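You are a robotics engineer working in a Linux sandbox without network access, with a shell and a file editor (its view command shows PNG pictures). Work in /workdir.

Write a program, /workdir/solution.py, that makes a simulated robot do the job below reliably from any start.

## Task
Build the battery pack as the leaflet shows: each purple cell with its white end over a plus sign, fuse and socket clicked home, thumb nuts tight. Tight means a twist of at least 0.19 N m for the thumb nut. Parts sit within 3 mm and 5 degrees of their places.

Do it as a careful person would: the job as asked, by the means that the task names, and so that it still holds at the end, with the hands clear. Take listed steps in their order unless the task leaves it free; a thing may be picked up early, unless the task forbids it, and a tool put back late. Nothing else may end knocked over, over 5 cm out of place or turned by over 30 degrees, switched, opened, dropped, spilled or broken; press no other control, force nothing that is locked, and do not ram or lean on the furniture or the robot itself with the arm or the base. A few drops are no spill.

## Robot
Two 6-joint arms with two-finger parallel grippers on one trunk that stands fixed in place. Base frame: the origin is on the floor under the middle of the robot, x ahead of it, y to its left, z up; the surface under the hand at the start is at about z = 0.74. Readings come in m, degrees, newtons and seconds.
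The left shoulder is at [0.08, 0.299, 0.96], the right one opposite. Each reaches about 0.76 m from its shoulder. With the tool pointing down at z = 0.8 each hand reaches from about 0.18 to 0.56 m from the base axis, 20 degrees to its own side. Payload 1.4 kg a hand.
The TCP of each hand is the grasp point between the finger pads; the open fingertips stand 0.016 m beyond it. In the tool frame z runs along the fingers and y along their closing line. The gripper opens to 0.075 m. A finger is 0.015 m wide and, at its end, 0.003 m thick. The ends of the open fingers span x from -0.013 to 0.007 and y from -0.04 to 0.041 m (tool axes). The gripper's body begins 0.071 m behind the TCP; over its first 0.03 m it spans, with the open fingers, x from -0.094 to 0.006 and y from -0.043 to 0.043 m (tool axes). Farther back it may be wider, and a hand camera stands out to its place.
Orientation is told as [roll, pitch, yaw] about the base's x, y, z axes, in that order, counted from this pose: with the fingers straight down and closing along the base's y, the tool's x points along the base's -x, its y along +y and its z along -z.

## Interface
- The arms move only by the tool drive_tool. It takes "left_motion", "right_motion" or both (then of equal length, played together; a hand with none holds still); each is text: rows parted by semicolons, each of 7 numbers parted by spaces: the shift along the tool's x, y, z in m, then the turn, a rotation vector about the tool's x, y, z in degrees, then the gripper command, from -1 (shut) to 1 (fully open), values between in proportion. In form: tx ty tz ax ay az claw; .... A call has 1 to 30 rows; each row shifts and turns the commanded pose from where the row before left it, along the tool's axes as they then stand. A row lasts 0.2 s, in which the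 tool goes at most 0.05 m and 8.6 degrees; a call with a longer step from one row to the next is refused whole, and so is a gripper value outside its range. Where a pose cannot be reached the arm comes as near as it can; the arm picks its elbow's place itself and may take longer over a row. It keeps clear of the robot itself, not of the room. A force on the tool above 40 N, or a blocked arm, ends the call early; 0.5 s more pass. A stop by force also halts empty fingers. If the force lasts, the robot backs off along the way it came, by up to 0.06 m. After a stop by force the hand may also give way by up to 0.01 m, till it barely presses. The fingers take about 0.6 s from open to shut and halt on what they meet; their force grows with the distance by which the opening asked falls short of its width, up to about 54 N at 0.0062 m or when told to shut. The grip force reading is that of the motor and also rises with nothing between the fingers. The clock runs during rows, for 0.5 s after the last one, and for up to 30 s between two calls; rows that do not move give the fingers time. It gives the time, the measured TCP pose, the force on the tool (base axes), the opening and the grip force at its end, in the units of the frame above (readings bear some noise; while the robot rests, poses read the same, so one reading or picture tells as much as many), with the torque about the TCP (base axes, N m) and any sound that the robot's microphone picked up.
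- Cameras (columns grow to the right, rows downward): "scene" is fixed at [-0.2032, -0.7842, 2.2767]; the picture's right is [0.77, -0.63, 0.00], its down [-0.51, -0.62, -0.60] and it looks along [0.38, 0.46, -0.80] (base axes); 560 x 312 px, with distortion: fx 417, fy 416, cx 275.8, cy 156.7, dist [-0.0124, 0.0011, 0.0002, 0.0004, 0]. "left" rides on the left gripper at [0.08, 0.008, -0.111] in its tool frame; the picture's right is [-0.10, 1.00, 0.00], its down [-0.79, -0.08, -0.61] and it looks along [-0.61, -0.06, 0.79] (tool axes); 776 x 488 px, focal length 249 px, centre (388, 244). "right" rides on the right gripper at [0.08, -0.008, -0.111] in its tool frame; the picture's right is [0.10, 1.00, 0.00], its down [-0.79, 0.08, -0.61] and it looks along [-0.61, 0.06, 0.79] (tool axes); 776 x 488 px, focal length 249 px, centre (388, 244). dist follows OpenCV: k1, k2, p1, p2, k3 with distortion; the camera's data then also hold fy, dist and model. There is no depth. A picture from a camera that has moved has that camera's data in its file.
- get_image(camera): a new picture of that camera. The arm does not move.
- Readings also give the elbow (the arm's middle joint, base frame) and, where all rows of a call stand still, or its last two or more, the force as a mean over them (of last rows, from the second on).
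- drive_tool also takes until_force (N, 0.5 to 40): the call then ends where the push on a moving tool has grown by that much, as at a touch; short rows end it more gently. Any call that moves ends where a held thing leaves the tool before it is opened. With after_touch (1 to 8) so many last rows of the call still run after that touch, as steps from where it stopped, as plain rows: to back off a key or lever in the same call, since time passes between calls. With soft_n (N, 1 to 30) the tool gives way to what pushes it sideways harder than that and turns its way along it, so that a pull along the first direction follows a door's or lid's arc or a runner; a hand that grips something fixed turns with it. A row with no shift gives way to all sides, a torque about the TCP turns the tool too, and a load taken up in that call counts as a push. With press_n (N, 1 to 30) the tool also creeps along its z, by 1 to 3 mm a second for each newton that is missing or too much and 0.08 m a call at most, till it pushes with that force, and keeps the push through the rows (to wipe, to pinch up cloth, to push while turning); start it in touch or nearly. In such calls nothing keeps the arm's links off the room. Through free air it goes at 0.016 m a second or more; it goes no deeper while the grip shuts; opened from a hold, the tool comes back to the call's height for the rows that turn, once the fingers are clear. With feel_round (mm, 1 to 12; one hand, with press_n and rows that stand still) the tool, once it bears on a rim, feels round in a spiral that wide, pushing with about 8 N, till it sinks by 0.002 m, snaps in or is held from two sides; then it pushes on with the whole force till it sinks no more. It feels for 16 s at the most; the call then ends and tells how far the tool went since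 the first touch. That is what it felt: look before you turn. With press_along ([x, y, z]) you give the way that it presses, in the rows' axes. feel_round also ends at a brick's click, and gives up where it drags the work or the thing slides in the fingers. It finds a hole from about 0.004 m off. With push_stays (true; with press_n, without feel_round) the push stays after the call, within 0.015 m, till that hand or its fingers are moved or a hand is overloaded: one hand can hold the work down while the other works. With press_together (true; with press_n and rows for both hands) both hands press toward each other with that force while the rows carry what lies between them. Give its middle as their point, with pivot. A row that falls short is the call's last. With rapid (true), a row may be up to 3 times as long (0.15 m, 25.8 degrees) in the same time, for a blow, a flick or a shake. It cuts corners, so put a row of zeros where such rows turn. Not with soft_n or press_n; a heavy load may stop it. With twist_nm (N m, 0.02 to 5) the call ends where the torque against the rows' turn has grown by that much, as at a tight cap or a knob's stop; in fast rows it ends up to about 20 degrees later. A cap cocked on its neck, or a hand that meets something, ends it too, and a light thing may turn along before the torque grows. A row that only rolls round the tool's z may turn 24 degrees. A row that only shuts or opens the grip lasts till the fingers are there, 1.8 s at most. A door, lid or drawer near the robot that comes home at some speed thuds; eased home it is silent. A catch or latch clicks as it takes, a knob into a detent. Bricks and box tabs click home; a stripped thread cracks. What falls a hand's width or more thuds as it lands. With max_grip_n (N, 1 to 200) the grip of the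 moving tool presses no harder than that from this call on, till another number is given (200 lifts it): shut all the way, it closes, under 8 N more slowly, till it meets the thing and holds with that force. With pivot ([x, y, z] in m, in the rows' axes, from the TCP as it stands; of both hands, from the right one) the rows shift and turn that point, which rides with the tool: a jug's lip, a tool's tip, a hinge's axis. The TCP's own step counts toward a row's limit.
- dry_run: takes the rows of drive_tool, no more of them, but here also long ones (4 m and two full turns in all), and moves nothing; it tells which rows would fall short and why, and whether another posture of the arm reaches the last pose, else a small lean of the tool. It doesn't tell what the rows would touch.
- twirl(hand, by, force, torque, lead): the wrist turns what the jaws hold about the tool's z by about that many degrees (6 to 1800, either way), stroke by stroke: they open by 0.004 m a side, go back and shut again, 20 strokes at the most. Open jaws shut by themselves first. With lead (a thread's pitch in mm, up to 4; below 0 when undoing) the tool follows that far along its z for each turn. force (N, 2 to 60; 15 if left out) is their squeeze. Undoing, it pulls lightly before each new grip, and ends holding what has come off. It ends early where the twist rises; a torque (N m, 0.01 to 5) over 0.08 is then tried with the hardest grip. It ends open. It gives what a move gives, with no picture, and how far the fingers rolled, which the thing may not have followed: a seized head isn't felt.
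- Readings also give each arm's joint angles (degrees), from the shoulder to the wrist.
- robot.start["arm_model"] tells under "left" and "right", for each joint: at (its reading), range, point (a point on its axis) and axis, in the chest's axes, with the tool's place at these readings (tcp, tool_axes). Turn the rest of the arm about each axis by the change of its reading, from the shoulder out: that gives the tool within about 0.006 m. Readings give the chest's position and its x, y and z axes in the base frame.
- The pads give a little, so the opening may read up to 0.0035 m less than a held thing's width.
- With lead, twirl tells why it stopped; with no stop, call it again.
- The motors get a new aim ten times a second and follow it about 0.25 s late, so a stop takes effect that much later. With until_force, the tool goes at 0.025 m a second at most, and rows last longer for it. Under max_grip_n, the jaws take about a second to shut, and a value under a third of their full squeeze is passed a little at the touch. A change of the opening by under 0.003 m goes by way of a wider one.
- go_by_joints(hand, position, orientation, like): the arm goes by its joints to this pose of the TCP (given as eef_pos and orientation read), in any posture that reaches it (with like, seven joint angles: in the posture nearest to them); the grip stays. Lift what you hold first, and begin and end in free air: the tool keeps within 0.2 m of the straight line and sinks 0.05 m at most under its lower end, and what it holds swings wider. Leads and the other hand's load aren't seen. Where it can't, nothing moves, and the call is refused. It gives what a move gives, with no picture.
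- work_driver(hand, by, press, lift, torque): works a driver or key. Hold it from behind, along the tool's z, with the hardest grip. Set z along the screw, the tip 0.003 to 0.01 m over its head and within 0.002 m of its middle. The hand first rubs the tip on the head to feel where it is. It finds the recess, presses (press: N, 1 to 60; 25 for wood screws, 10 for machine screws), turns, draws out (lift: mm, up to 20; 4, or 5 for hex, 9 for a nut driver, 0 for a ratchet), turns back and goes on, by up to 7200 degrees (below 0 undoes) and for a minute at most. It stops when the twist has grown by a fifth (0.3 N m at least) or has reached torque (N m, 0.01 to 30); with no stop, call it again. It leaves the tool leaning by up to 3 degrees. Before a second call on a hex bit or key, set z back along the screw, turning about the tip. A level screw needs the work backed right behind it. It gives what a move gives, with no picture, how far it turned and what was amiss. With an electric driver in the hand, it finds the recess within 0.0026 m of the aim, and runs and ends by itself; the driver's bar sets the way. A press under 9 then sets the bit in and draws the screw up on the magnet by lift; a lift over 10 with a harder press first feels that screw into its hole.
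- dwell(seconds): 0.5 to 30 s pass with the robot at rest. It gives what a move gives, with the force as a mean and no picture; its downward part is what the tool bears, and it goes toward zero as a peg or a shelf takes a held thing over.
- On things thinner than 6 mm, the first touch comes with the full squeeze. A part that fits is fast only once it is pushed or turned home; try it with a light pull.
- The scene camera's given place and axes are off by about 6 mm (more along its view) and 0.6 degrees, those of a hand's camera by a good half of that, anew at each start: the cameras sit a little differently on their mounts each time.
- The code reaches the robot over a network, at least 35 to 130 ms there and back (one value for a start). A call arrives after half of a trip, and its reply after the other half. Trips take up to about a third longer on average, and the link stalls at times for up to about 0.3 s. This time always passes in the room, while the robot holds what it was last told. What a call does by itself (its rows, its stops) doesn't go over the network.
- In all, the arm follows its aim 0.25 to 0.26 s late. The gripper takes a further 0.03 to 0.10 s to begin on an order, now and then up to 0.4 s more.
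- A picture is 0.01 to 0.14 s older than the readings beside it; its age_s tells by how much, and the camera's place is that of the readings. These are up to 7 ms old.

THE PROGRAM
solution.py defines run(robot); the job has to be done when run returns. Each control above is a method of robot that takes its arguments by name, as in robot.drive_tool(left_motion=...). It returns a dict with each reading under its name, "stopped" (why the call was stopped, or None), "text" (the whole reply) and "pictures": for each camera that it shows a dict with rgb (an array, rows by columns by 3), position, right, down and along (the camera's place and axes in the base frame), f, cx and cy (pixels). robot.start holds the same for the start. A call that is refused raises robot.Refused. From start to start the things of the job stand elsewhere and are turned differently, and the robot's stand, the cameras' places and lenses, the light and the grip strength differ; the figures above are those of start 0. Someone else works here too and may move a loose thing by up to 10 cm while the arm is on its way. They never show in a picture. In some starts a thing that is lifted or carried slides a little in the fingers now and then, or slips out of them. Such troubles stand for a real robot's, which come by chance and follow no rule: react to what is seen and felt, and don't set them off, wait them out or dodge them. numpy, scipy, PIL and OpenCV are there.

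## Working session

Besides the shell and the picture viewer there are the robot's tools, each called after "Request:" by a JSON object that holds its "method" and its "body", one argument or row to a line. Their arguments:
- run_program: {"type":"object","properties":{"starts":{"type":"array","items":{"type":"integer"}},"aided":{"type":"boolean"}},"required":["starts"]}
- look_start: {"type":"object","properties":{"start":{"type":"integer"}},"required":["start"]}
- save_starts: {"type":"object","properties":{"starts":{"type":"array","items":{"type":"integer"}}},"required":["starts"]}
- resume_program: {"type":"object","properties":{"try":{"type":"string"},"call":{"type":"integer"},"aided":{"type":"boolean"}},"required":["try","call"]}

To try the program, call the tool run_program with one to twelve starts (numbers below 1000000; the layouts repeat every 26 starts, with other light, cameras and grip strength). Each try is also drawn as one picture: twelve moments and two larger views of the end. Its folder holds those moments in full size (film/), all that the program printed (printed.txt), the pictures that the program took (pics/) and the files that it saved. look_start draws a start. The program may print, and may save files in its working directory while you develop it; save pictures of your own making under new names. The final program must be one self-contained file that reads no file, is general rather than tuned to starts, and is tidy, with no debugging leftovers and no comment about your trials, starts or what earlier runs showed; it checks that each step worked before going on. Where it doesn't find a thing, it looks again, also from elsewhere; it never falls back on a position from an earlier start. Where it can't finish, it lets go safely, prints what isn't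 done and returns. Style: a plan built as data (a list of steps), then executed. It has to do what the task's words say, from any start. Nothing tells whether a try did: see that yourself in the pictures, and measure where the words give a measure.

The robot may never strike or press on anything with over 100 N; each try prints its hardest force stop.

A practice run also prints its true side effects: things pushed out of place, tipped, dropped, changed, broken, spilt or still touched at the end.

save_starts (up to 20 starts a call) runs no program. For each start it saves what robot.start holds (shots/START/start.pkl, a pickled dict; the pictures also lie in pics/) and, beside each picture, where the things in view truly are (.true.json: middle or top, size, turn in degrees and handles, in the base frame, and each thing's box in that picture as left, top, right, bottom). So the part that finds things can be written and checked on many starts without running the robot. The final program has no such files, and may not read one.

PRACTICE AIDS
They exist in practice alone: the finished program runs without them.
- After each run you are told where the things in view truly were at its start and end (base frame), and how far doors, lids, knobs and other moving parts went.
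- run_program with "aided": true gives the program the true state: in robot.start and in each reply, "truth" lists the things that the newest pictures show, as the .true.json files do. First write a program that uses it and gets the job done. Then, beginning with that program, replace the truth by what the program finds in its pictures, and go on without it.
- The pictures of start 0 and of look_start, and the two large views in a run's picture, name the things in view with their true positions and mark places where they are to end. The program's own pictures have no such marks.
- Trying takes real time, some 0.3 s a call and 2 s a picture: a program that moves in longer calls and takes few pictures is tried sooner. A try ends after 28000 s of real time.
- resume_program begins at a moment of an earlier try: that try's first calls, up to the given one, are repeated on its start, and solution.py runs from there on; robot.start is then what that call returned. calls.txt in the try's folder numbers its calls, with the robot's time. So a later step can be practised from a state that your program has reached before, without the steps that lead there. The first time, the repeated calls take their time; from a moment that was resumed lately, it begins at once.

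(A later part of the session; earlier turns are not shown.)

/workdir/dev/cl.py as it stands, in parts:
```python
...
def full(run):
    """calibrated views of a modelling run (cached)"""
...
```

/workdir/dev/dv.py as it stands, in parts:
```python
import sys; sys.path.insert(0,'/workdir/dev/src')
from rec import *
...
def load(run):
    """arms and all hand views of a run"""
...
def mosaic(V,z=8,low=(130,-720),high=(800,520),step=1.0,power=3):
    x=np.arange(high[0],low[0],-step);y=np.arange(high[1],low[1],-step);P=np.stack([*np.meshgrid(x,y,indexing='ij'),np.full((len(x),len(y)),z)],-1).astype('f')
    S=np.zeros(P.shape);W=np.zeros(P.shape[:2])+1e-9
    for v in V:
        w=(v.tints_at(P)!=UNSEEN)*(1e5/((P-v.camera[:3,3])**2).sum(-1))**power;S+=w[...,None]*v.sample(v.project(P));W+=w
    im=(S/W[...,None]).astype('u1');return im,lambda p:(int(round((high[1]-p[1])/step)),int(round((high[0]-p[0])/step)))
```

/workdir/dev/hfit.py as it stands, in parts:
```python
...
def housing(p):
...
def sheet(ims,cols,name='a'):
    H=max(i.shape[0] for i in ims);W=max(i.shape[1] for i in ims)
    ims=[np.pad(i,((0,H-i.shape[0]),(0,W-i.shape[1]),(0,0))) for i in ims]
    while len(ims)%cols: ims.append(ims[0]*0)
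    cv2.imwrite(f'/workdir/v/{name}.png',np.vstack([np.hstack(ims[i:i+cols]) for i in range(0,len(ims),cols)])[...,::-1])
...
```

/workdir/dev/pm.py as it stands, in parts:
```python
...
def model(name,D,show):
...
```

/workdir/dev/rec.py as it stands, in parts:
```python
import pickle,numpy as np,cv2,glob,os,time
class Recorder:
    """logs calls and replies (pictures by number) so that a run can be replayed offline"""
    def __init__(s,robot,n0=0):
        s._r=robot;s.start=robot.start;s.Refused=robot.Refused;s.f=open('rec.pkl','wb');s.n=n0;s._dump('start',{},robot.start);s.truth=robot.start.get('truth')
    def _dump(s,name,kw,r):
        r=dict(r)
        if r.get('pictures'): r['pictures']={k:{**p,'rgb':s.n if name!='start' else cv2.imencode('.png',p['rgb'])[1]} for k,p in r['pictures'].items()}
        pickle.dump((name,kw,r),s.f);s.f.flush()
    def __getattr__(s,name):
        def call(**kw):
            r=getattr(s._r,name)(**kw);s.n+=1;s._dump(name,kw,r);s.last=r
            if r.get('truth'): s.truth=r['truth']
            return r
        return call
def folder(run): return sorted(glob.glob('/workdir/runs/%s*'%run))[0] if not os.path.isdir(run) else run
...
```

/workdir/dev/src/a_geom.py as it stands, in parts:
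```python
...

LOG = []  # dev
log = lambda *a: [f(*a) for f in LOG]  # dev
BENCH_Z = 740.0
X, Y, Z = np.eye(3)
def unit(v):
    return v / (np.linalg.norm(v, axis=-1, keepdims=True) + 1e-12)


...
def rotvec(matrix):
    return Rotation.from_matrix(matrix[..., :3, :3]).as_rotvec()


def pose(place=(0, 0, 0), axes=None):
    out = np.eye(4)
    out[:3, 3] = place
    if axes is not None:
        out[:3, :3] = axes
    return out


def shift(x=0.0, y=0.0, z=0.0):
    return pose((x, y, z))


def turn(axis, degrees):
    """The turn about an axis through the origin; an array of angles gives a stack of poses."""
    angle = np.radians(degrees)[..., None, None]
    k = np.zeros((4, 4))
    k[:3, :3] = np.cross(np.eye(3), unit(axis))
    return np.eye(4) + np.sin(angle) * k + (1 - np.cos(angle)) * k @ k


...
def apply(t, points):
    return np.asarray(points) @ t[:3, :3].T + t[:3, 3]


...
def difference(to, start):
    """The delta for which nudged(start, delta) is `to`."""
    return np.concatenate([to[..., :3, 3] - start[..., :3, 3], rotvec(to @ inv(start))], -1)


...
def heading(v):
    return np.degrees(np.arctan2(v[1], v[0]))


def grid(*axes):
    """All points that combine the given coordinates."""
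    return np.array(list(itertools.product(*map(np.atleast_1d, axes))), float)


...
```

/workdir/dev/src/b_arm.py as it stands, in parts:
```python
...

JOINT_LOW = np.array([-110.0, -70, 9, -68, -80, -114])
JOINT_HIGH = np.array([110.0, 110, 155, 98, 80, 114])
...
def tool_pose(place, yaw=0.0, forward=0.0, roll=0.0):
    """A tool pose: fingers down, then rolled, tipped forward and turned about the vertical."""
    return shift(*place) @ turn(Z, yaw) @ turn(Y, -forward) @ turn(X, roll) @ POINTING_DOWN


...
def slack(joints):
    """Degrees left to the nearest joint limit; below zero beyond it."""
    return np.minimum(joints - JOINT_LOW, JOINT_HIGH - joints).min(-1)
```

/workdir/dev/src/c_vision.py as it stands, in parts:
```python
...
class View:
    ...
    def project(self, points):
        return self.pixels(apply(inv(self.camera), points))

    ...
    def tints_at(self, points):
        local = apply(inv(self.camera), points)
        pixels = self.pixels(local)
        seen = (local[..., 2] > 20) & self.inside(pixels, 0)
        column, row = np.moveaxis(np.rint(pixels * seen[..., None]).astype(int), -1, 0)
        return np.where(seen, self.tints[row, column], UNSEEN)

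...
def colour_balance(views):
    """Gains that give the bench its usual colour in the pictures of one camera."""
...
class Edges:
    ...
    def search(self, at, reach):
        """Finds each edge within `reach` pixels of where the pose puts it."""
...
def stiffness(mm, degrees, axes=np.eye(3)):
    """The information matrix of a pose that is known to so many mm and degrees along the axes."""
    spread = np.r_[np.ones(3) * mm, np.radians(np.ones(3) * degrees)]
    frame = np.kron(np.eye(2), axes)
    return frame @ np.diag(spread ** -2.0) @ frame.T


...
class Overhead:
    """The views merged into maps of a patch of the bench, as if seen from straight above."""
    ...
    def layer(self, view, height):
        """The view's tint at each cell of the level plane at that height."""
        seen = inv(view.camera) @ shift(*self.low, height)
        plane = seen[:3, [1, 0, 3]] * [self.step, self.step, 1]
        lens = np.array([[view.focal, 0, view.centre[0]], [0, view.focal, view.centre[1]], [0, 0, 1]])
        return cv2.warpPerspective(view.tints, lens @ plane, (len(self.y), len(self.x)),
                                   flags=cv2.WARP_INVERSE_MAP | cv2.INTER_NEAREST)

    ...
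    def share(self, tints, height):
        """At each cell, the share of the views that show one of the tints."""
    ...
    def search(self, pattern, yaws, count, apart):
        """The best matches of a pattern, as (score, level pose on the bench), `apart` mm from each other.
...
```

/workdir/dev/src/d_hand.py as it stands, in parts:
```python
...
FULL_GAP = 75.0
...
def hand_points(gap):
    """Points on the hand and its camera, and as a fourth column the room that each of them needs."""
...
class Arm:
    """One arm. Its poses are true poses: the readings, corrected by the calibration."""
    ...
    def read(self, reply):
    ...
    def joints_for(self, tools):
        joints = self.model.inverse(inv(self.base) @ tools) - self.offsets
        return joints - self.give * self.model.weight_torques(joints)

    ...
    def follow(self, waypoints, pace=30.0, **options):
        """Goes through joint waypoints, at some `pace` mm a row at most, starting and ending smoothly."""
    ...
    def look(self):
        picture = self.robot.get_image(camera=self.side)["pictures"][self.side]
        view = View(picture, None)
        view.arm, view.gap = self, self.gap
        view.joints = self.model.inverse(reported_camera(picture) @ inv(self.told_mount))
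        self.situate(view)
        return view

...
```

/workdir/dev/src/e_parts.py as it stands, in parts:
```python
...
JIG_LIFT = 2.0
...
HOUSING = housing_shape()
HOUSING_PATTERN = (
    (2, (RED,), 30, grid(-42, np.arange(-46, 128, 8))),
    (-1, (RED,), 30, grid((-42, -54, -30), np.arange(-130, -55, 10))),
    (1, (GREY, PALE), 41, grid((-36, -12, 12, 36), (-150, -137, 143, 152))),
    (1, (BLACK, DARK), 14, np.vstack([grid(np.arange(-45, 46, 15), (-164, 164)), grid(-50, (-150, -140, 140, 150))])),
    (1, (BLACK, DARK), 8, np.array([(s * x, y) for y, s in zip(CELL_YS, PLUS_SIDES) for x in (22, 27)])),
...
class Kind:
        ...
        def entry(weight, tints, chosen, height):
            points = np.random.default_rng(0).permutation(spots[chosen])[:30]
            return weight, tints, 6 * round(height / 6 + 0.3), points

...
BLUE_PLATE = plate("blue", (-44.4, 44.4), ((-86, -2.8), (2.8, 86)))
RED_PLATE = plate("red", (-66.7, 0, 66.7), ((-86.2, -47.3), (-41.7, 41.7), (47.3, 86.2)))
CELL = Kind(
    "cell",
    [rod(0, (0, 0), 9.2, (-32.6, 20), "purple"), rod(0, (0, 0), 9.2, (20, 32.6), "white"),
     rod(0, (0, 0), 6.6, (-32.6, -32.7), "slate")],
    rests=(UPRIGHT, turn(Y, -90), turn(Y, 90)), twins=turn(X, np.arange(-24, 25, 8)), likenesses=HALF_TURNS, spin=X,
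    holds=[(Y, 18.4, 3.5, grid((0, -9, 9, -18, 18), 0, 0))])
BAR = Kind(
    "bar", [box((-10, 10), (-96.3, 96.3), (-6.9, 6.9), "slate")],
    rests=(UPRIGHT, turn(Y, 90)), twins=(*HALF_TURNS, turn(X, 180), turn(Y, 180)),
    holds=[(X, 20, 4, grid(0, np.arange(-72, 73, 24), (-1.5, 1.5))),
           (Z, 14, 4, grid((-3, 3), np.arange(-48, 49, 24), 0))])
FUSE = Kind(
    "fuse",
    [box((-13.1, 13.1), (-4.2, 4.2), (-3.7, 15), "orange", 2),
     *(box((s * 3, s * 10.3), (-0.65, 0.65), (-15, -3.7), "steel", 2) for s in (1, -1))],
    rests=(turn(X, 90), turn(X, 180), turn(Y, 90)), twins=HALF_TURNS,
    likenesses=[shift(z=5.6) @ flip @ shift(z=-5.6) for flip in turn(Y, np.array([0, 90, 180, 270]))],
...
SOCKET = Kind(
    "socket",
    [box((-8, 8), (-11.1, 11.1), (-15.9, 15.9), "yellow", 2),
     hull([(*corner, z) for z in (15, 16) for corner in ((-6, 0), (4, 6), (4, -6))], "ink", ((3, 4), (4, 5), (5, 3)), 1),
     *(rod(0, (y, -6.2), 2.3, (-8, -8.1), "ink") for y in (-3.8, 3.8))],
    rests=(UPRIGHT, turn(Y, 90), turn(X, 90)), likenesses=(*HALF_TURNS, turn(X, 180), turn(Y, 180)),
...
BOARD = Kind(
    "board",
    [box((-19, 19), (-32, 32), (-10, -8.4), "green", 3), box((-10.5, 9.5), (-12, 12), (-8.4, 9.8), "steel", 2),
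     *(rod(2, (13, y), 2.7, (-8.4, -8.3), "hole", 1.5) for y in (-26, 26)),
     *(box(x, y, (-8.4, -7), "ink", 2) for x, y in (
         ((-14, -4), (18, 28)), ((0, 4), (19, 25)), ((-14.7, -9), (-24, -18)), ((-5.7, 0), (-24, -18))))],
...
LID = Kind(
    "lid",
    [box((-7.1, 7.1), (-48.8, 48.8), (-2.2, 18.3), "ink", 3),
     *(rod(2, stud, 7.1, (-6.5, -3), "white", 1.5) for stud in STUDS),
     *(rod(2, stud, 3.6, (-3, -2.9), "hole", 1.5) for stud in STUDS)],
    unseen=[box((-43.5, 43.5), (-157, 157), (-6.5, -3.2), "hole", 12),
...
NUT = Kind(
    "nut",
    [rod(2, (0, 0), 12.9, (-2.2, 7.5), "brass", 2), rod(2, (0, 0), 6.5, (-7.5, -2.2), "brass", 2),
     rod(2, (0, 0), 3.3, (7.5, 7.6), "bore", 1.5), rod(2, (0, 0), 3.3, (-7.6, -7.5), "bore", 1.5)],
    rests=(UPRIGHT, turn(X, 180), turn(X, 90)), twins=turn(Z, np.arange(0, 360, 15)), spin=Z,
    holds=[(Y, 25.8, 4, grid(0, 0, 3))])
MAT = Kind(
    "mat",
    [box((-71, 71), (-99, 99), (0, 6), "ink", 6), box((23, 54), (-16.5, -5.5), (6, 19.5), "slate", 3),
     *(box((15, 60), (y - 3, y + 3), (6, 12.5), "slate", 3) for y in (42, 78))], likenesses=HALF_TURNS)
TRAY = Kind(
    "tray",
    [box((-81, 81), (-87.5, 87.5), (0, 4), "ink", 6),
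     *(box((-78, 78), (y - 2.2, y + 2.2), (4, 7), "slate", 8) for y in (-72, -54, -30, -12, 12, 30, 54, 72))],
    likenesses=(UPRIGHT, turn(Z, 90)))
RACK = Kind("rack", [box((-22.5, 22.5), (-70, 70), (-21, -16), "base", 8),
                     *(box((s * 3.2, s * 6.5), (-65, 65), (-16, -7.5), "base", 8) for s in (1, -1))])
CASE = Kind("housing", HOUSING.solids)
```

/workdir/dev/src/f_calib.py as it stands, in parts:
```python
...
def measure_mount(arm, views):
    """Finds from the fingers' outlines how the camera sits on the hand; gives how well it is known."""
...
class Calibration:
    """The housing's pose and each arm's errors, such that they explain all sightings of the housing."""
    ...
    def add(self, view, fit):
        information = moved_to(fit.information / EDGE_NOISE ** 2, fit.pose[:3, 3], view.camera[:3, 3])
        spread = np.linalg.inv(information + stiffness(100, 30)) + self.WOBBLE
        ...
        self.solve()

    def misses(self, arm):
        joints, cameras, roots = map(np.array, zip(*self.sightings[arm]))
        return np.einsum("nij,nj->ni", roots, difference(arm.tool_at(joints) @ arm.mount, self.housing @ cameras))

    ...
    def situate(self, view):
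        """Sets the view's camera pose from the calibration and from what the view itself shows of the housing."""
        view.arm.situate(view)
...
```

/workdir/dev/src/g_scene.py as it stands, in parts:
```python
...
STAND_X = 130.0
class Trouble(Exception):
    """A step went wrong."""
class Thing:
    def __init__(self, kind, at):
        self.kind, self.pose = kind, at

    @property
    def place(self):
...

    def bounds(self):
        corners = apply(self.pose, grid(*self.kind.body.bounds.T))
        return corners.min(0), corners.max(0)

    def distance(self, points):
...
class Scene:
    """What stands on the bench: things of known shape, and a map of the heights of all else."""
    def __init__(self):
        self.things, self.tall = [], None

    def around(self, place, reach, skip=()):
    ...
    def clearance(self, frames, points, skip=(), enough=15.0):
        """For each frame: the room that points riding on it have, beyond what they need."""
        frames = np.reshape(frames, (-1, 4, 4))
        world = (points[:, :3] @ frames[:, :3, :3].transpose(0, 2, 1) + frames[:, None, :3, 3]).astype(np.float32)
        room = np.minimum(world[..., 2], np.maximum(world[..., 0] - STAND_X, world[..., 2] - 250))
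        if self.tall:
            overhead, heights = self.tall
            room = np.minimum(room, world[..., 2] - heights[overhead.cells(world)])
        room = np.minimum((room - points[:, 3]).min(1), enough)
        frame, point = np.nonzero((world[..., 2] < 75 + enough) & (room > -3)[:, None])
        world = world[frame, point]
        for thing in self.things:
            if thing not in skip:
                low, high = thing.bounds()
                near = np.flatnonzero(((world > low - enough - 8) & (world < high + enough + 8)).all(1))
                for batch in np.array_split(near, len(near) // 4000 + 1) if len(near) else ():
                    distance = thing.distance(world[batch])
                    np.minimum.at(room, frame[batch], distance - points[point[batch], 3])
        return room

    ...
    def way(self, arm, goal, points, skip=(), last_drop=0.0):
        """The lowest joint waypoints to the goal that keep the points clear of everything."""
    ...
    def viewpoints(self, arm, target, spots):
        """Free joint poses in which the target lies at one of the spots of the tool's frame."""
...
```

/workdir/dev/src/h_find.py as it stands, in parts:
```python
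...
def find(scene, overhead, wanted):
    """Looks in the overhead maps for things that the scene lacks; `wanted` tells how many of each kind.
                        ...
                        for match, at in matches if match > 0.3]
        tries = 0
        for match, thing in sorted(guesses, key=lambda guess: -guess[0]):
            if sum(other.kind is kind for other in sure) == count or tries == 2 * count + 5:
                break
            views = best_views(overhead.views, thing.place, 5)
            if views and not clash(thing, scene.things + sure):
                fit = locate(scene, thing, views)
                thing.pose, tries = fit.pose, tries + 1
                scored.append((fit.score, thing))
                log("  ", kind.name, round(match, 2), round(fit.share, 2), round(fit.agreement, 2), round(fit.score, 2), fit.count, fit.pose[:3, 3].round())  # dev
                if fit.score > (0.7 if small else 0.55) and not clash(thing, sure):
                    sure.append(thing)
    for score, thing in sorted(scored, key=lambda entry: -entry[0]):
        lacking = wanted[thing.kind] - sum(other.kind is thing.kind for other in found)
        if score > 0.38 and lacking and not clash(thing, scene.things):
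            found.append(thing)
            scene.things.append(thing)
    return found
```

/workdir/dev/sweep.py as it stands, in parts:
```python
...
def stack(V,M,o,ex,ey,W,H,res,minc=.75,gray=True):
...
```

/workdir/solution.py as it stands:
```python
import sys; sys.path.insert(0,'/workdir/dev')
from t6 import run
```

View /workdir/v/a.png

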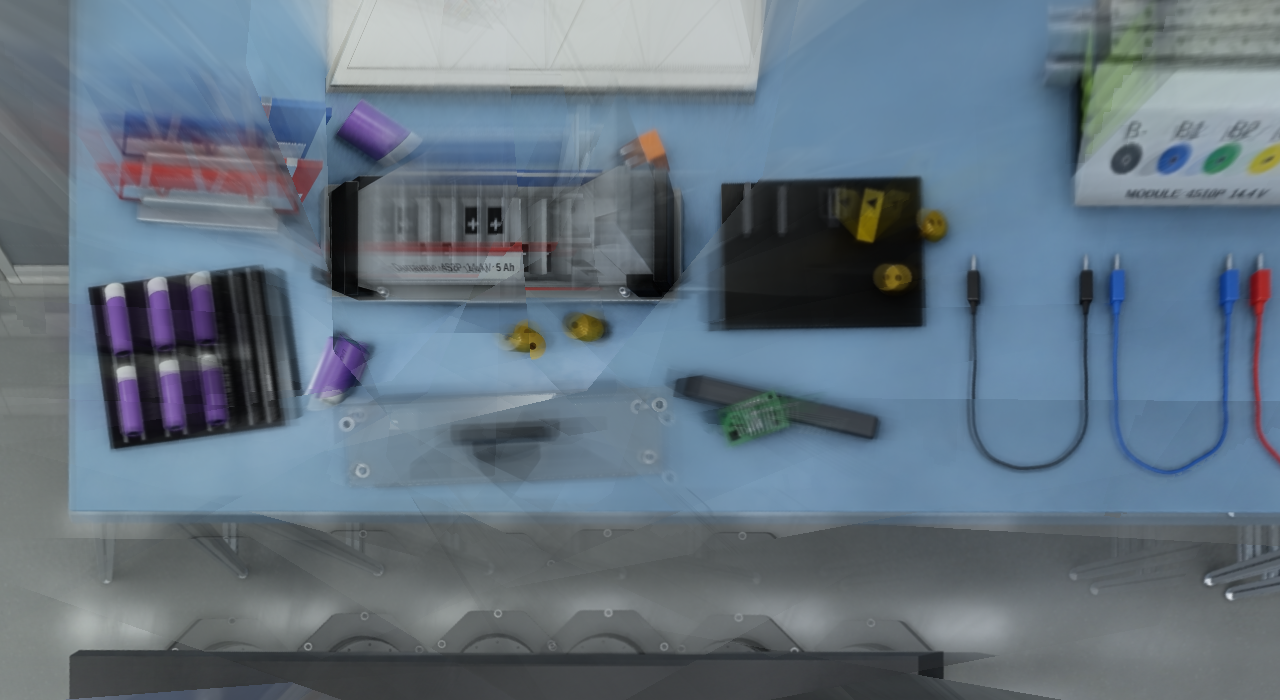

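```bash
cd /workdir/dev; python - <<'E'
import re
p='src/g_scene.py';s=open(p).read()
s=s.replace('''    def __init__(self, kind, at):
        self.kind, self.pose = kind, at
''','''    """A thing on the bench. Its score tells how well it has been seen there."""

    def __init__(self, kind, at, score=0.0):
        self.kind, self.pose, self.score = kind, at, score
''')
s=s.replace('''        corners = apply(self.pose, grid(*self.kind.body.bounds.T))
        return corners.min(0), corners.max(0)
''','''        middle = apply(self.pose, self.kind.body.bounds.mean(0))
        half = np.abs(self.pose[:3, :3]) @ self.kind.size / 2
        return middle - half, middle + half
''')
s=s.replace('''        self.things, self.tall = [], None
''','''        self.things, self.area, self.heights, self.bare = [], None, None, None

    def chart(self, views, low, high):
        """Maps the tall things that stand around, and how far the bench is bare round each spot."""
        overhead = Overhead(views, low, high, 5.0)
        heights = np.full((len(overhead.x), len(overhead.y)), 300, np.float32)
        for level in (160, 120, 90, 60, 30, 0):
            heights[np.any([overhead.layer(view, level) == BENCH for view in views], 0)] = level
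        bare = (overhead.share((BENCH,), 0) > 0.6).astype(np.uint8)
        wide = cv2.morphologyEx(bare, cv2.MORPH_OPEN, np.ones((4, 4), np.uint8))
        rows, columns = np.flatnonzero(wide.sum(1) > 15), np.flatnonzero(wide.sum(0) > 8)
        heights[:rows[0] + 3], heights[:, columns[-1] - 3:] = 0, 0
        for thing in self.things:
            cells = np.column_stack(overhead.cells(apply(thing.pose, thing.kind.body.corners))[::-1])
            cv2.fillConvexPoly(heights, cv2.convexHull(cells.astype(np.int32)), 0)
        heights = cv2.morphologyEx(heights * (heights > 60), cv2.MORPH_OPEN, np.ones((9, 9), np.uint8))
        self.heights = cv2.morphologyEx(heights, cv2.MORPH_CLOSE, np.ones((9, 9), np.uint8))
        self.bare = overhead.step * cv2.distanceTransform(np.pad(bare[1:-1, 1:-1], 1), cv2.DIST_L2, 3)
        self.area = Overhead([], low, high, overhead.step)
''')
s=s.replace('''        if self.tall:
            overhead, heights = self.tall
            room = np.minimum(room, world[..., 2] - heights[overhead.cells(world)])
''','''        if self.area:
            room = np.minimum(room, world[..., 2] - self.heights[self.area.cells(world)])
''')
open(p,'w').write(s)
p='src/h_find.py';s=open(p).read()
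s=s.replace('''                thing.pose, tries = fit.pose, tries + 1
                scored.append((fit.score, thing))
''','''                thing.pose, thing.score, tries = fit.pose, fit.score, tries + 1
                scored.append(thing)
''').replace('''    for score, thing in sorted(scored, key=lambda entry: -entry[0]):''','''    for thing in sorted(scored, key=lambda thing: -thing.score):''').replace("if score > 0.38 and","if thing.score > 0.38 and")
s=s.replace('log("  ", kind.name','note("  ", kind.name')
open(p,'w').write(s)
p='src/a_geom.py';s=open(p).read()
s=s.replace('''LOG = []  # dev
log = lambda *a: [f(*a) for f in LOG]  # dev
''','''HOOKS = {}  # dev
log, note, show, checkpoint = [lambda *a, k=k: HOOKS[k](*a) if k in HOOKS else None for k in ("log", "note", "show", "checkpoint")]  # dev
''')
open(p,'w').write(s)
p='src/b_arm.py';s=open(p).read()
s=s.replace("JOINT_LOW = np.array([-110.0, -70, 9,","JOINT_LOW = np.array([-110.0, -70, 11,")
open(p,'w').write(s)
E
cat > src/i_survey.py <<'E'
from h_find import *  # dev

# ---------------------------------------------------------------- looking round

# Rows of places for the first look round: x, and how far the hand tips forward.
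NEAR_ROWS = ((250, -8), (370, 0))
FAR_ROWS = ((470, 15), (520, 30))
SWEEP_YS = {"left": (410, 200, 0), "right": (-500, -290, -90)}
INVENTORY = ({MAT: 1, TRAY: 1},
             {RED_PLATE: 1, BLUE_PLATE: 1, CELL: 8, FUSE: 1, NUT: 4, SOCKET: 1, BOARD: 1},
             {BAR: 1, LID: 1})
JOINT_WEIGHTS = np.array([2, 1.5, 1, 1, 1, 0.7])


class Lookout:
    """Moves the arms about with empty hands, and keeps the scene true to what their cameras show."""

    def __init__(self, robot):
        self.arms = [Arm(robot, side) for side in ("left", "right")]
        self.scene, self.housing, self.working = Scene(), None, None

    def go(self, arm, joints, points=None, skip=(), last_drop=0.0):
        """Takes an arm to a joint pose, once the other arm is out of its way."""
        if self.working not in (None, arm):
            self.park()
        self.working = arm
        points = hand_points(FULL_GAP) if points is None else points
        if not arm.follow(self.scene.way(arm, joints, points, skip, last_drop), 36):
            raise Trouble("the %s arm was stopped on its way: %s" % (arm.side, arm.stopped))

    def park(self):
        arm = self.working
        if arm:
            self.go(arm, arm.joints_for(tool_pose((230, 470 * arm.sign, 230), 40 * arm.sign)))
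            self.working = None

    def sweep(self, arm, rows, aside=0.0):
        """Pictures from rows of places above the bench; each is drawn back till it is free and in reach."""
        views = []
        for k, y in enumerate(np.add(SWEEP_YS[arm.side], aside)):
            for x, forward in rows[::(-1) ** k]:
                yaw = 0.4 * heading((x, y) - arm.model.foot[:2])
                tools = np.array([tool_pose((x - back, y, 190), yaw, forward) for back in range(0, 200, 10)])
                joints = arm.joints_for(tools)
                free = (slack(joints) > 6) & (self.scene.clearance(shift(x=20) @ tools, hand_points(FULL_GAP)) > 14)
                if free.any():
                    arm.opening = (75, 50, 25, 8)[len(views) % 4]
                    self.go(arm, joints[free.argmax()])
                    views.append(arm.look())
        arm.opening = FULL_GAP
        return views

    @staticmethod
    def spot_housing(views):
        """The view that shows the housing best, and the fit to it."""
        matches = [(*match, view) for view in views for match in
                   Overhead([view], (300, -420), (720, 320)).search(HOUSING_PATTERN, np.arange(-20, 21, 2), 1, 0)]
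        fits = [(view, Fit([view], HOUSING, at, stiffness(12, 3), reaches=(7, 5, 3, 1.5)))
                for _, at, view in sorted(matches, key=lambda match: -match[0])[:4]]
        fits = [(view, fit) for view, fit in fits if fit.share > 0.45 and fit.support > 120]
        return max(fits, key=lambda pair: pair[1].share * pair[1].support, default=None)

    def calibrate(self):
        """Finds the housing, and with it each arm's errors. Gives the calibration and the views taken."""
        views, mounts, sightings = [], {}, []
        for arm in self.arms:
            own = []
            for aside in (0, -70 * arm.sign, 70 * arm.sign):
                own += self.sweep(arm, NEAR_ROWS, aside)
                arm.balance, mounts[arm] = colour_balance(own), measure_mount(arm, own[:6])
                for view in own:
                    arm.situate(view)
                sighting = self.spot_housing(own)
                if sighting:
                    break
            else:
                raise Trouble("the housing was not found")
            views += own
            sightings.append(sighting)
        first = sightings[0][1].pose
        calibration = Calibration(self.arms, mounts, shift(*first[:2, 3], JIG_LIFT) @ turn(Z, heading(first[:3, 0])))
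        for view, fit in sightings:
            calibration.add(view, fit)
        calibration.take(views)
        return calibration, views

    def circle_housing(self, arm, seen):
        """Pictures of the housing from postures as unlike as can be, to each other and to those seen from."""
        options = np.vstack([self.scene.viewpoints(arm, apply(self.housing.pose, (0, y, 15)),
                                                   [(40, 0, 70), (45, 0, 130), (50, 0, 200)])[0] for y in (-90, 0, 90)])
        chosen, views = [], []
        for _ in range(9):
            apart = np.linalg.norm((options[:, None] - (seen + chosen)) * JOINT_WEIGHTS, axis=2).min(1)
            chosen.append(options[apart.argmax()])
        while chosen:
            self.go(arm, chosen.pop(np.abs(chosen - arm.joints).sum(1).argmin()))
            views.append(arm.look())
        return views

    def survey(self):
        """Calibrates the arms and finds all things."""
        calibration, views = self.calibrate()
        self.housing = Thing(CASE, calibration.housing)
        self.scene.things.append(self.housing)
        self.area = (STAND_X, -750), (self.housing.place[0] + 190, 520)
        for arm in self.arms[::-1]:
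            self.scene.chart(views, *self.area)
            views += self.sweep(arm, FAR_ROWS)
            views += self.circle_housing(arm, [view.joints for view in views if view.arm is arm])
            calibration.take(views)
            self.housing.pose = calibration.housing
        log("H", self.housing.place, heading(self.housing.pose[:3, 0]), [(len(calibration.sightings[a]), np.sqrt((calibration.misses(a) ** 2).mean()).round(2), a.offsets) for a in self.arms])  # dev
        overhead = Overhead(views, *self.area)
        for wanted in INVENTORY:
            find(self.scene, overhead, wanted)
        self.scene.things += [Thing(RACK, thing.pose) for thing in self.scene.things
                              if thing.kind in (RED_PLATE, BLUE_PLATE) and thing.place[2] > 18]
        self.scene.chart(views, *self.area)
        log("found", len(self.scene.things), " ".join("%s%.2f" % (t.kind.name[:3], t.score) for t in self.scene.things))  # dev
        self.views = views  # dev
E
python - <<'E'
p='/workdir/dev/src/f_calib.py';s=open(p).read()
s=s.replace('''    def misses(self, arm):''','''    def take(self, views):
        """Adds the views that show the housing, those from postures like known ones first; sets all their cameras."""
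        def strangeness(view):
            return min(np.abs(view.joints - sighting[0]).max() for sighting in self.sightings[view.arm])

        for reaches in ((5, 3, 1.5), (9, 6, 3, 1.5)):
            for view in sorted((view for view in views if not view.sighting), key=strangeness):
                self.situate(view)
                if view.tints_at(apply(self.housing, grid(0, (-100, 0, 100), 20))).any():
                    fit = Fit([view], HOUSING, self.housing, stiffness(5, 1.4), reaches=reaches)
                    if fit.share > 0.5 and fit.support > 130:
                        self.add(view, fit)
        for view in views:
            self.situate(view)

    def misses(self, arm):''')
open(p,'w').write(s)
E
cat > wrap.py <<'E'
"""dev wrapper: recording, checkpoints, overlays"""
import os;os.environ.setdefault('OMP_NUM_THREADS','1');os.environ.setdefault('OPENBLAS_NUM_THREADS','1')
import sys; sys.path[:0]=['/workdir/dev/src','/workdir/dev']
import pickle,time,glob,json,io
import numpy as np,cv2
cv2.setNumThreads(1)
import a_geom,e_parts,c_vision
from a_geom import *
from rec import Recorder,folder
np.set_printoptions(suppress=True,precision=1,linewidth=200)
KINDS={k.name:k for k in vars(e_parts).values() if isinstance(k,e_parts.Kind)}
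class P(pickle.Pickler):
    def persistent_id(s,o):
        if isinstance(o,e_parts.Kind): return o.name
        if type(o).__name__ in('Recorder','Replay'): return 'robot'
        if isinstance(o,c_vision.View): return 'none'
class U(pickle.Unpickler):
    def persistent_load(s,i): return s.robot if i=='robot' else None if i=='none' else KINDS[i]
def load_state(path,robot=None):
    u=U(open(path,'rb'));u.robot=robot;return u.load()
def states(run): return sorted(glob.glob(folder(run)+'/ck_*.pkl'),key=lambda f:int(f.split('ck_')[1].split('_')[0]))
def crop(v,c,half,size=300):
    e=v.camera[:3,3];z=unit(c-e);x=unit(np.cross(z,v.camera[:3,1]));y=np.cross(z,x);d=np.linalg.norm(c-e)
    g=(np.arange(size)+.5)/size*2-1
    px=v.project(c+half*g[None,:,None]*x+half*g[:,None,None]*y).astype('f')
    def proj(Q):
        Q=Q-e;Q=Q*d/(Q@z)[...,None];return np.stack([(Q@x/half+1)*size/2-.5,(Q@y/half+1)*size/2-.5],-1)
    return np.ascontiguousarray(cv2.remap(v.rgb,px[...,0],px[...,1],cv2.INTER_CUBIC)),proj
def install(robot,verbose=False):
    t0=time.time();os.makedirs('dbg',exist_ok=True);out=open('log.txt','w');count=[0]
    def fmt(a): return ' '.join('%.2f'%x if isinstance(x,(float,np.floating)) else str(x) for x in a)
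    def log(*a): out.write('%d %s\n'%(robot.n,fmt(a)));out.flush()
    def show(label,view,centre,half,fits):
        im,proj=crop(view,np.array(centre,float),half,400)
        for k,(e,at) in enumerate(fits):
            if len(e.points):
                for p,w,d in zip(proj(apply(at,e.points)),e.weight,e.misses(at)):
                    if np.abs(p).max()<1000: cv2.circle(im,tuple((p*16).astype(int)),10,((0,255,0),(0,255,255))[k%2] if w>.3 and abs(d)<.7 else (255,0,255),-1,cv2.LINE_AA,4)
        cv2.putText(im,'%d %s'%(robot.n,label),(3,14),0,.5,(255,255,0),1,cv2.LINE_AA);count[0]+=1
        cv2.imwrite('dbg/%04d_%03d.jpg'%(robot.n,count[0]),im[...,::-1],[1,92])
    def checkpoint(state,label):
        P(open('ck_%d_%s.pkl'%(robot.n,label.replace(' ','')),'wb')).dump(state);log('=====',label,'t',int(time.time()-t0),'cpu',int(time.process_time()))
    a_geom.HOOKS.update(log=log,show=show,checkpoint=checkpoint)
    if verbose: a_geom.HOOKS['note']=log
E
cat > s1.py <<'E'
from wrap import *
from i_survey import *
def run(robot):
    robot=Recorder(robot);install(robot,True);w=Lookout(robot);w.survey();checkpoint(w,'survey')
    from dv import mosaic
    im,f=mosaic(w.views,8,low=(130,-750),high=(w.area[1][0],520),step=1.25);im=np.ascontiguousarray(im)
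    for t in w.scene.things:
        P_=np.array([f(p) for p in apply(t.pose,t.kind.body.corners)],'i4');cv2.polylines(im,[cv2.convexHull(P_)],True,(0,255,0),1)
    h=cv2.resize(w.scene.heights[::-1,::-1],im.shape[1::-1],interpolation=0);im[...,0]=np.where(h>0,np.minimum(255,120+h/2),im[...,0])
    cv2.imwrite('map.jpg',im[...,::-1]);print(open('log.txt').read().split('found')[-1])
E
printf "import sys; sys.path.insert(0,'/workdir/dev')\nfrom s1 import run\n" > ../solution.py; python -c "import s1"; head -c 600 ../runs/015_start0/calls.txt
```

```text
1 2.3 s drive_tool
2 2.3 s get_image
3 4.5 s drive_tool
4 4.5 s get_image
5 6.5 s drive_tool
6 6.5 s get_image
7 8.5 s drive_tool
8 8.6 s get_image
9 11.2 s drive_tool
10 11.2 s get_image
11 13.2 s drive_tool
12 13.2 s get_image
13 15.2 s drive_tool
14 15.2 s get_image
15 17.4 s drive_tool
16 17.5 s get_image
17 20.0 s drive_tool
18 20.1 s get_image
19 22.2 s drive_tool
20 22.3 s get_image
21 24.3 s drive_tool
22 24.3 s get_image
23 26.3 s drive_tool
24 26.3 s get_image
25 30.9 s drive_tool
26 33.1 s drive_tool
27 33.1 s get_image
28 35.3 s drive_tool
29 35.4 s get_image
30 37.4 s drive_tool
3
```

Request:
{"method": "run_program", "body": {
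  "starts": [0,1,2,3]
}}

```text
start 0: the program ran to its end; ended at 139 s after 86 calls; force stops 0; side effects: none; picture: runs/016_start0/film.png
truly, at the start (base frame, m): battery cell middle [0.485, 0.399, 0.753], turned -82.0 degrees; battery cell middle [0.491, 0.358, 0.753], turned -82.0 degrees; battery cell middle [0.497, 0.316, 0.753], turned -82.0 degrees; battery cell middle [0.67, 0.145, 0.749], turned 147.0 degrees; battery cell middle [0.406, 0.388, 0.753], turned -82.0 degrees; battery cell middle [0.412, 0.347, 0.753], turned -82.0 degrees; battery cell middle [0.418, 0.305, 0.753], turned -82.0 degrees; battery cell middle [0.437, 0.178, 0.749], turned -112.0 degrees; contact plate middle [0.606, 0.31, 0.761], turned -94.0 degrees; contact plate middle [0.65, 0.307, 0.761], turned -94.0 degrees; control board middle [0.387, -0.231, 0.761], turned -72.0 degrees; hold-down bar middle [0.402, -0.26, 0.747], turned -103.0 degrees; pack lid middle [0.372, 0.016, 0.759], turned -87.0 degrees; fuse middle [0.661, -0.125, 0.744], turned -67.0 degrees; output socket middle [0.579, -0.345, 0.762], turned 168.0 degrees; thumb nut middle [0.47, -0.004, 0.747], turned 88.0 degrees
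truly, at the end (base frame, m): battery cell middle [0.485, 0.399, 0.753], turned -82.0 degrees; battery cell middle [0.491, 0.358, 0.753], turned -82.0 degrees; battery cell middle [0.497, 0.316, 0.753], turned -82.0 degrees; battery cell middle [0.67, 0.145, 0.749], turned 147.0 degrees; battery cell middle [0.406, 0.388, 0.753], turned -82.0 degrees; battery cell middle [0.412, 0.347, 0.753], turned -82.0 degrees; battery cell middle [0.418, 0.305, 0.753], turned -82.0 degrees; battery cell middle [0.437, 0.178, 0.749], turned -112.0 degrees; contact plate middle [0.606, 0.31, 0.761], turned -94.0 degrees; contact plate middle [0.65, 0.307, 0.761], turned -94.0 degrees; control board middle [0.387, -0.231, 0.761], turned -72.0 degrees; hold-down bar middle [0.402, -0.26, 0.747], turned -103.0 degrees; pack lid middle [0.372, 0.016, 0.759], turned -87.0 degrees; fuse middle [0.661, -0.125, 0.744], turned -67.0 degrees; output socket middle [0.579, -0.345, 0.762], turned 168.0 degrees; thumb nut middle [0.47, -0.004, 0.747], turned 88.0 degrees
 16 hou0.00 mat0.51 nut0.72 cel0.72 nut0.68 nut0.65 cel0.64 fus0.59 cel0.59 cel0.57 soc0.54 nut0.54 cel0.52 cel0.51 cel0.48 cel0.48
86 ===== survey t 221 cpu 103

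start 1: the program ran to its end; ended at 144 s after 86 calls; force stops 0; side effects: none; picture: runs/016_start1/film.png
truly, at the start (base frame, m): battery cell middle [0.486, 0.325, 0.753], turned -86.0 degrees; battery cell middle [0.488, 0.283, 0.753], turned -86.0 degrees; battery cell middle [0.491, 0.241, 0.753], turned -86.0 degrees; battery cell middle [0.659, 0.018, 0.749], turned -45.0 degrees; battery cell middle [0.406, 0.32, 0.753], turned -86.0 degrees; battery cell middle [0.409, 0.278, 0.753], turned -86.0 degrees; battery cell middle [0.411, 0.236, 0.753], turned -86.0 degrees; battery cell middle [0.414, 0.195, 0.753], turned -86.0 degrees; contact plate middle [0.607, 0.261, 0.761], turned -107.0 degrees; contact plate middle [0.649, 0.248, 0.761], turned -107.0 degrees; control board middle [0.335, -0.286, 0.75], turned 3.0 degrees; hold-down bar middle [0.41, -0.318, 0.747], turned 90.0 degrees; pack lid middle [0.434, -0.039, 0.759], turned -87.0 degrees; fuse middle [0.572, -0.255, 0.752], turned -52.0 degrees; output socket middle [0.627, -0.406, 0.762], turned 65.0 degrees; thumb nut middle [0.48, -0.25, 0.748], turned -115.0 degrees
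truly, at the end (base frame, m): battery cell middle [0.486, 0.325, 0.753], turned -86.0 degrees; battery cell middle [0.488, 0.283, 0.753], turned -86.0 degrees; battery cell middle [0.491, 0.241, 0.753], turned -86.0 degrees; battery cell middle [0.659, 0.018, 0.749], turned -45.0 degrees; battery cell middle [0.406, 0.32, 0.753], turned -86.0 degrees; battery cell middle [0.409, 0.278, 0.753], turned -86.0 degrees; battery cell middle [0.411, 0.236, 0.753], turned -86.0 degrees; contact plate middle [0.607, 0.261, 0.761], turned -107.0 degrees; contact plate middle [0.649, 0.248, 0.761], turned -107.0 degrees; control board middle [0.335, -0.286, 0.75], turned 3.0 degrees; hold-down bar middle [0.41, -0.318, 0.747], turned 90.0 degrees; pack lid middle [0.434, -0.039, 0.759], turned -87.0 degrees; fuse middle [0.572, -0.255, 0.752], turned -52.0 degrees; output socket middle [0.627, -0.406, 0.762], turned 65.0 degrees; thumb nut middle [0.48, -0.25, 0.748], turned -115.0 degrees; thumb nut middle [0.575, -0.366, 0.753], turned -170.0 degrees
 24 hou0.00 mat0.64 tra0.53 soc0.91 fus0.88 cel0.86 nut0.84 cel0.84 cel0.84 nut0.81 cel0.81 nut0.79 cel0.79 cel0.77 cel0.76 boa0.70 red0.69 cel0.67 nut0.66 blu0.64 bar0.68 lid0.67 rac0.00 rac0.00
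86 ===== survey t 172 cpu 60

start 2: the program crashed; ended at 76 s after 49 calls; force stops 0; side effects: none; picture: runs/016_start2/film.png
truly, at the start (base frame, m): battery cell middle [0.479, 0.374, 0.753], turned -93.0 degrees; battery cell middle [0.478, 0.332, 0.753], turned -93.0 degrees; battery cell middle [0.476, 0.29, 0.753], turned -93.0 degrees; battery cell middle [0.467, 0.225, 0.754], turned 149.0 degrees; battery cell middle [0.381, 0.436, 0.749], turned -92.0 degrees; battery cell middle [0.398, 0.336, 0.753], turned -93.0 degrees; battery cell middle [0.396, 0.294, 0.753], turned -93.0 degrees; battery cell middle [0.336, 0.197, 0.749], turned -19.0 degrees; contact plate middle [0.63, 0.309, 0.761], turned -98.0 degrees; contact plate middle [0.673, 0.303, 0.761], turned -98.0 degrees; control board middle [0.567, -0.407, 0.753], turned 160.0 degrees; hold-down bar middle [0.369, -0.292, 0.747], turned -90.0 degrees; pack lid middle [0.428, 0.009, 0.759], turned 89.0 degrees; fuse middle [0.558, -0.286, 0.75], turned 74.0 degrees; output socket middle [0.558, -0.354, 0.762], turned 15.0 degrees; thumb nut middle [0.515, -0.199, 0.753], turned 86.0 degrees
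truly, at the end (base frame, m): battery cell middle [0.479, 0.374, 0.753], turned -93.0 degrees; battery cell middle [0.478, 0.332, 0.753], turned -93.0 degrees; battery cell middle [0.476, 0.29, 0.753], turned -93.0 degrees; battery cell middle [0.467, 0.225, 0.754], turned 149.0 degrees; battery cell middle [0.381, 0.436, 0.749], turned -92.0 degrees; battery cell middle [0.398, 0.336, 0.753], turned -93.0 degrees; battery cell middle [0.396, 0.294, 0.753], turned -93.0 degrees; battery cell middle [0.336, 0.197, 0.749], turned -19.0 degrees; contact plate middle [0.63, 0.309, 0.761], turned -98.0 degrees; contact plate middle [0.673, 0.303, 0.761], turned -98.0 degrees; control board middle [0.567, -0.407, 0.753], turned 160.0 degrees; hold-down bar middle [0.369, -0.292, 0.747], turned -90.0 degrees; pack lid middle [0.428, 0.009, 0.759], turned 89.0 degrees; fuse middle [0.558, -0.286, 0.75], turned 74.0 degrees; output socket middle [0.558, -0.354, 0.762], turned 15.0 degrees; thumb nut middle [0.515, -0.199, 0.753], turned 86.0 degrees
Traceback (most recent call last):
  File "/workdir/dev/s1.py", line 4, in run
    robot=Recorder(robot);install(robot,True);w=Lookout(robot);w.survey();checkpoint(w,'survey')
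                                                               ~~~~~~~~^^
  File "/workdir/dev/src/i_survey.py", line 102, in survey
    calibration, views = self.calibrate()
                         ~~~~~~~~~~~~~~^^
  File "/workdir/dev/src/i_survey.py", line 77, in calibrate
    raise Trouble("the housing was not found")
g_scene.Trouble: the housing was not found

start 3: the program ran to its end; ended at 149 s after 86 calls; force stops 0; side effects: none; picture: runs/016_start3/film.png
truly, at the start (base frame, m): battery cell middle [0.376, 0.351, 0.753], turned -87.0 degrees; battery cell middle [0.378, 0.309, 0.753], turned -87.0 degrees; battery cell middle [0.381, 0.267, 0.753], turned -87.0 degrees; battery cell middle [0.416, 0.195, 0.753], turned 7.0 degrees; battery cell middle [0.242, 0.368, 0.753], turned 55.0 degrees; battery cell middle [0.299, 0.305, 0.753], turned -87.0 degrees; battery cell middle [0.301, 0.263, 0.753], turned -87.0 degrees; battery cell middle [0.303, 0.221, 0.753], turned -87.0 degrees; contact plate middle [0.508, 0.275, 0.761], turned -92.0 degrees; contact plate middle [0.552, 0.274, 0.761], turned -92.0 degrees; control board middle [0.319, -0.403, 0.764], turned 111.0 degrees; hold-down bar middle [0.308, -0.349, 0.747], turned -78.0 degrees; pack lid middle [0.308, -0.058, 0.759], turned -79.0 degrees; fuse middle [0.465, -0.318, 0.75], turned -116.0 degrees; output socket middle [0.496, -0.38, 0.762], turned 0.0 degrees; thumb nut middle [0.437, -0.226, 0.747], turned -175.0 degrees
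truly, at the end (base frame, m): battery cell middle [0.376, 0.351, 0.753], turned -87.0 degrees; battery cell middle [0.378, 0.309, 0.753], turned -87.0 degrees; battery cell middle [0.381, 0.267, 0.753], turned -87.0 degrees; battery cell middle [0.416, 0.195, 0.753], turned 7.0 degrees; battery cell middle [0.242, 0.368, 0.753], turned 55.0 degrees; battery cell middle [0.303, 0.221, 0.753], turned -87.0 degrees; contact plate middle [0.508, 0.275, 0.761], turned -92.0 degrees; contact plate middle [0.552, 0.274, 0.761], turned -92.0 degrees; control board middle [0.319, -0.403, 0.764], turned 111.0 degrees; hold-down bar middle [0.308, -0.349, 0.747], turned -78.0 degrees; pack lid middle [0.308, -0.058, 0.759], turned -79.0 degrees; fuse middle [0.465, -0.318, 0.75], turned -116.0 degrees; output socket middle [0.496, -0.38, 0.762], turned 0.0 degrees; thumb nut middle [0.437, -0.226, 0.747], turned -175.0 degrees; thumb nut middle [0.61, -0.372, 0.747], turned -141.0 degrees; thumb nut middle [0.544, -0.414, 0.751], turned 25.0 degrees
 23 hou0.00 mat0.74 tra0.51 fus0.91 soc0.88 nut0.83 cel0.79 nut0.78 cel0.77 cel0.77 cel0.76 cel0.73 cel0.71 cel0.70 nut0.69 red0.66 blu0.65 cel0.62 nut0.48 boa0.39 bar0.43 rac0.00 rac0.00
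86 ===== survey t 186 cpu 63
```

```bash
cd /workdir/runs; for s in 0 1 3; do grep ' H ' 016_start$s/log.txt | sed 's/np.float64//g; s/array//g'; done; grep -E 'plate|tray|lid|bar|board' 016_start0/log.txt | head -30; cd ../dev; python -c "
import cv2,numpy as np
I=[cv2.imread('/workdir/runs/016_start%d/map.jpg'%s) for s in (0,3)];cv2.imwrite('/workdir/v/a.png',np.vstack(I))"
```

```text
86 H [587.7  12.5   2. ] 1.98 [(1, (0.29), ([-2.4, -1.7,  0.5, -1.6, -0.3, -1.5])), (1, (0.65), ([ 2.5, -2.2,  0.7, -4.3, -2.5, -0.8]))]
86 H [569.8 -41.5   2. ] -1.14 [(19, (1.12), ([-1. ,  0.7, -0.1, -1.6, -0.4,  2.4])), (19, (0.97), ([-1.6,  0.6, -0.7,  1.4, -1. ,  1.5]))]
86 H [462.3 -30.4   2. ] 0.39 [(18, (1.33), ([ 0.3,  0.5, -0.3,  2.5, -0.4, -1.2])), (18, (1.44), ([-0.1,  1.1, -0.1,  1.1, -1. , -0.6]))]
86    tray 0.51 0.09 0.54 0.22 722 [ 573. -222.   -4.]
86    tray 0.51 0.19 0.58 0.33 736 [ 575. -244.   -1.]
86    tray 0.50 0.08 0.55 0.21 793 [ 546. -234.    2.]
86    tray 0.49 0.09 0.53 0.21 717 [ 576. -215.   -1.]
86    tray 0.49 0.09 0.54 0.22 795 [ 564. -310.    1.]
86    tray 0.49 0.14 0.51 0.27 800 [ 579. -304.   -1.]
86    tray 0.49 0.07 0.45 0.18 800 [ 548. -316.    0.]
86    red plate 0.41 0.39 0.32 0.35 800 [581. 281.  14.]
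86    red plate 0.37 0.12 0.09 0.11 800 [580. 294.  15.]
86    red plate 0.37 0.27 0.18 0.22 781 [584. 255.  14.]
86    red plate 0.37 0.13 0.07 0.10 800 [582. 314.  14.]
86    red plate 0.36 0.30 0.21 0.25 778 [594. 262.  17.]
86    red plate 0.35 0.27 0.23 0.25 705 [584. 219.  14.]
86    red plate 0.35 0.22 0.17 0.20 800 [584. 347.  14.]
86    blue plate 0.38 0.18 0.22 0.20 786 [ 458. -669.   17.]
86    blue plate 0.37 0.16 0.21 0.18 777 [ 384. -658.   16.]
86    blue plate 0.37 0.17 0.23 0.19 800 [ 364. -615.   15.]
86    blue plate 0.37 0.17 0.22 0.19 800 [ 524. -674.   13.]
86    blue plate 0.37 0.19 0.14 0.16 800 [ 427. -659.   20.]
86    blue plate 0.37 0.13 0.16 0.14 800 [ 672. -606.   17.]
86    blue plate 0.36 0.14 0.13 0.14 800 [ 367. -630.   14.]
86    board 0.37 0.31 0.37 0.19 800 [ 390. -206.    9.]
86    board 0.36 0.22 0.23 0.23 800 [ 690. -683.   12.]
86    board 0.35 0.37 0.35 0.36 800 [ 407. -201.   19.]
86    board 0.33 0.27 0.18 0.21 800 [ 714. -669.   23.]
86    board 0.33 0.23 0.21 0.21 754 [ 711. -680.   19.]
86    board 0.31 0.19 0.18 0.19 800 [ 391. -207.   16.]
86    bar 0.59 0.20 0.24 0.11 494 [147. -78.   3.]
86    bar 0.59 0.34 0.25 0.07 500 [155. -33.   8.]
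86    bar 0.58 0.34 0.25 0.07 493 [155. -49.  10.]
```

```bash
cd /workdir/dev; cat > b1.py <<'E'
from wrap import *
from dv import load,sheet,draw
from i_survey import *
run=sys.argv[1];arms,V=load(run);ims=[]
for a in arms.values():
    own=[v for v in V if v.arm is a][:6];a.balance=colour_balance(own);measure_mount(a,own);print(a.side,difference(a.mount,a.told_mount)*[1,1,1,57,57,57])
    for v in own:
        a.situate(v)
        for s,h in Overhead([v],(300,-420),(720,320)).search(HOUSING_PATTERN,np.arange(-20,21,2),1,0):
            f=Fit([v],HOUSING,h,stiffness(12,3),reaches=(7,5,3,1.5));print(v.n,v.camera[:3,3].round(),round(s,2),h[:2,3].round(),round(heading(h[:3,0])),'->',round(f.share,2),round(f.agreement,2),f.count,f.pose[:3,3].round(),(rotvec(f.pose)*57.3).round(1))
            if f.count>100: im,pr=crop(v,f.pose[:3,3],200,400);[cv2.circle(im,tuple(p.astype(int)),1,(0,255,0) if w>.3 and abs(d)<.7 else (255,0,255),-1) for e in f.edges for p,w,d in zip(pr(apply(f.pose,e.points)),e.weight,e.misses(f.pose))];cv2.putText(im,str(v.n),(5,20),0,.7,(255,255,0),2);ims.append(im)
sheet(ims[:8],4)
E
python b1.py 016_start2; python b1.py 016_start0
```

```text
left [-2.17  1.64  5.2   0.26 -0.07 -0.39]
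4 [292. 409. 298.] 0.32 [581.  21.] 4 -> 0.53 0.66 700 [578.  19.  -2.] [-0.7  1.5  2.6]
6 [294. 220. 296.] 0.22 [570. -25.] 6 -> 0.2 0.41 618 [570. -22.   3.] [ 1.4 -2.6  6.6]
8 [192. 222. 304.] 0.07 [614. 258.] -20 -> 0.1 0.18 302 [626. 255.  -2.] [ -1.9  -2.  -20.2]
10 [178.  33. 305.] 0.16 [609. 190.] -12 -> 0.11 0.19 494 [602. 183.   3.] [  2.7  -2.5 -11.1]
12 [258.  30. 297.] 0.24 [636. 273.] -8 -> 0.11 0.31 700 [631. 274.   1.] [-1.1  3.9 -8.5]
right [-0.64  0.09  2.45  0.25  0.09  0.14]
15 [ 187. -484.  310.] 0.19 [557. -91.] -2 -> 0.26 0.41 700 [560. -84.  -5.] [2.5 4.9 1.4]
17 [ 291. -492.  299.] 0.27 [ 563. -337.] -4 -> 0.11 0.1 700 [ 560. -344.   18.] [-3.3 -4.8 -3. ]
19 [ 291. -301.  299.] 0.34 [571. -13.] -4 -> 0.37 0.47 700 [565. -20.  11.] [-2.4 -1.4 -3.5]
21 [ 188. -300.  308.] 0.16 [556.  45.] -14 -> 0.25 0.36 610 [569.  52.  -8.] [  1.3  -0.6 -13.4]
25 [ 294. -114.  299.] 0.24 [565. -75.] -2 -> 0.28 0.24 657 [560. -73.   5.] [-3.8  1.  -5. ]
left [-0.03  2.28  5.24 -0.35 -0.2  -0.07]
2 [183. 405. 307.] 0.31 [581.   9.] 4 -> 0.82 0.66 583 [578.  21.   0.] [-1.7  2.4  2.9]
4 [286. 410. 297.] 0.57 [581.  25.] 4 -> 0.43 0.64 700 [582.  20.  -5.] [2.6 2.3 6.1]
6 [290. 221. 296.] 0.25 [555.  -1.] 2 -> 0.33 0.41 643 [553.   3.  -1.] [-0.9  5.5  2.1]
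8 [189. 223. 305.] 0.1 [576. 233.] -14 -> 0.17 0.14 374 [591. 244. -14.] [ -2.   -0.1 -20.2]
10 [176.  35. 306.] 0.17 [580. 205.] -14 -> 0.14 0.19 593 [563. 196.  15.] [ -3.4  -3.2 -17.4]
12 [256.  32. 297.] 0.39 [542.  46.] 0 -> 0.47 0.54 700 [546.  46.  -6.] [0.6 5.4 2.3]
right [-0.22 -2.24 -3.17  0.24  0.08  0.2 ]
15 [ 186. -488.  315.] 0.25 [562. -30.] -6 -> 0.55 0.72 700 [569.  -5. -11.] [ 2.   6.3 -1.1]
17 [ 289. -493.  305.] 0.2 [572. -91.] -8 -> 0.26 0.42 700 [563. -93.   4.] [ 0.7  9.8 -3.1]
19 [ 289. -303.  304.] 0.29 [561. -31.] -2 -> 0.5 0.52 673 [567. -21. -14.] [-0.1  5.4 -2.5]
21 [ 187. -303.  313.] 0.21 [603. 147.] -10 -> 0.2 0.3 598 [611. 150.  -6.] [ -1.    0.9 -10.8]
25 [ 294. -117.  303.] 0.27 [557. -75.] -2 -> 0.32 0.29 671 [562. -77.  -9.] [-3.1  2.1 -4.5]
```

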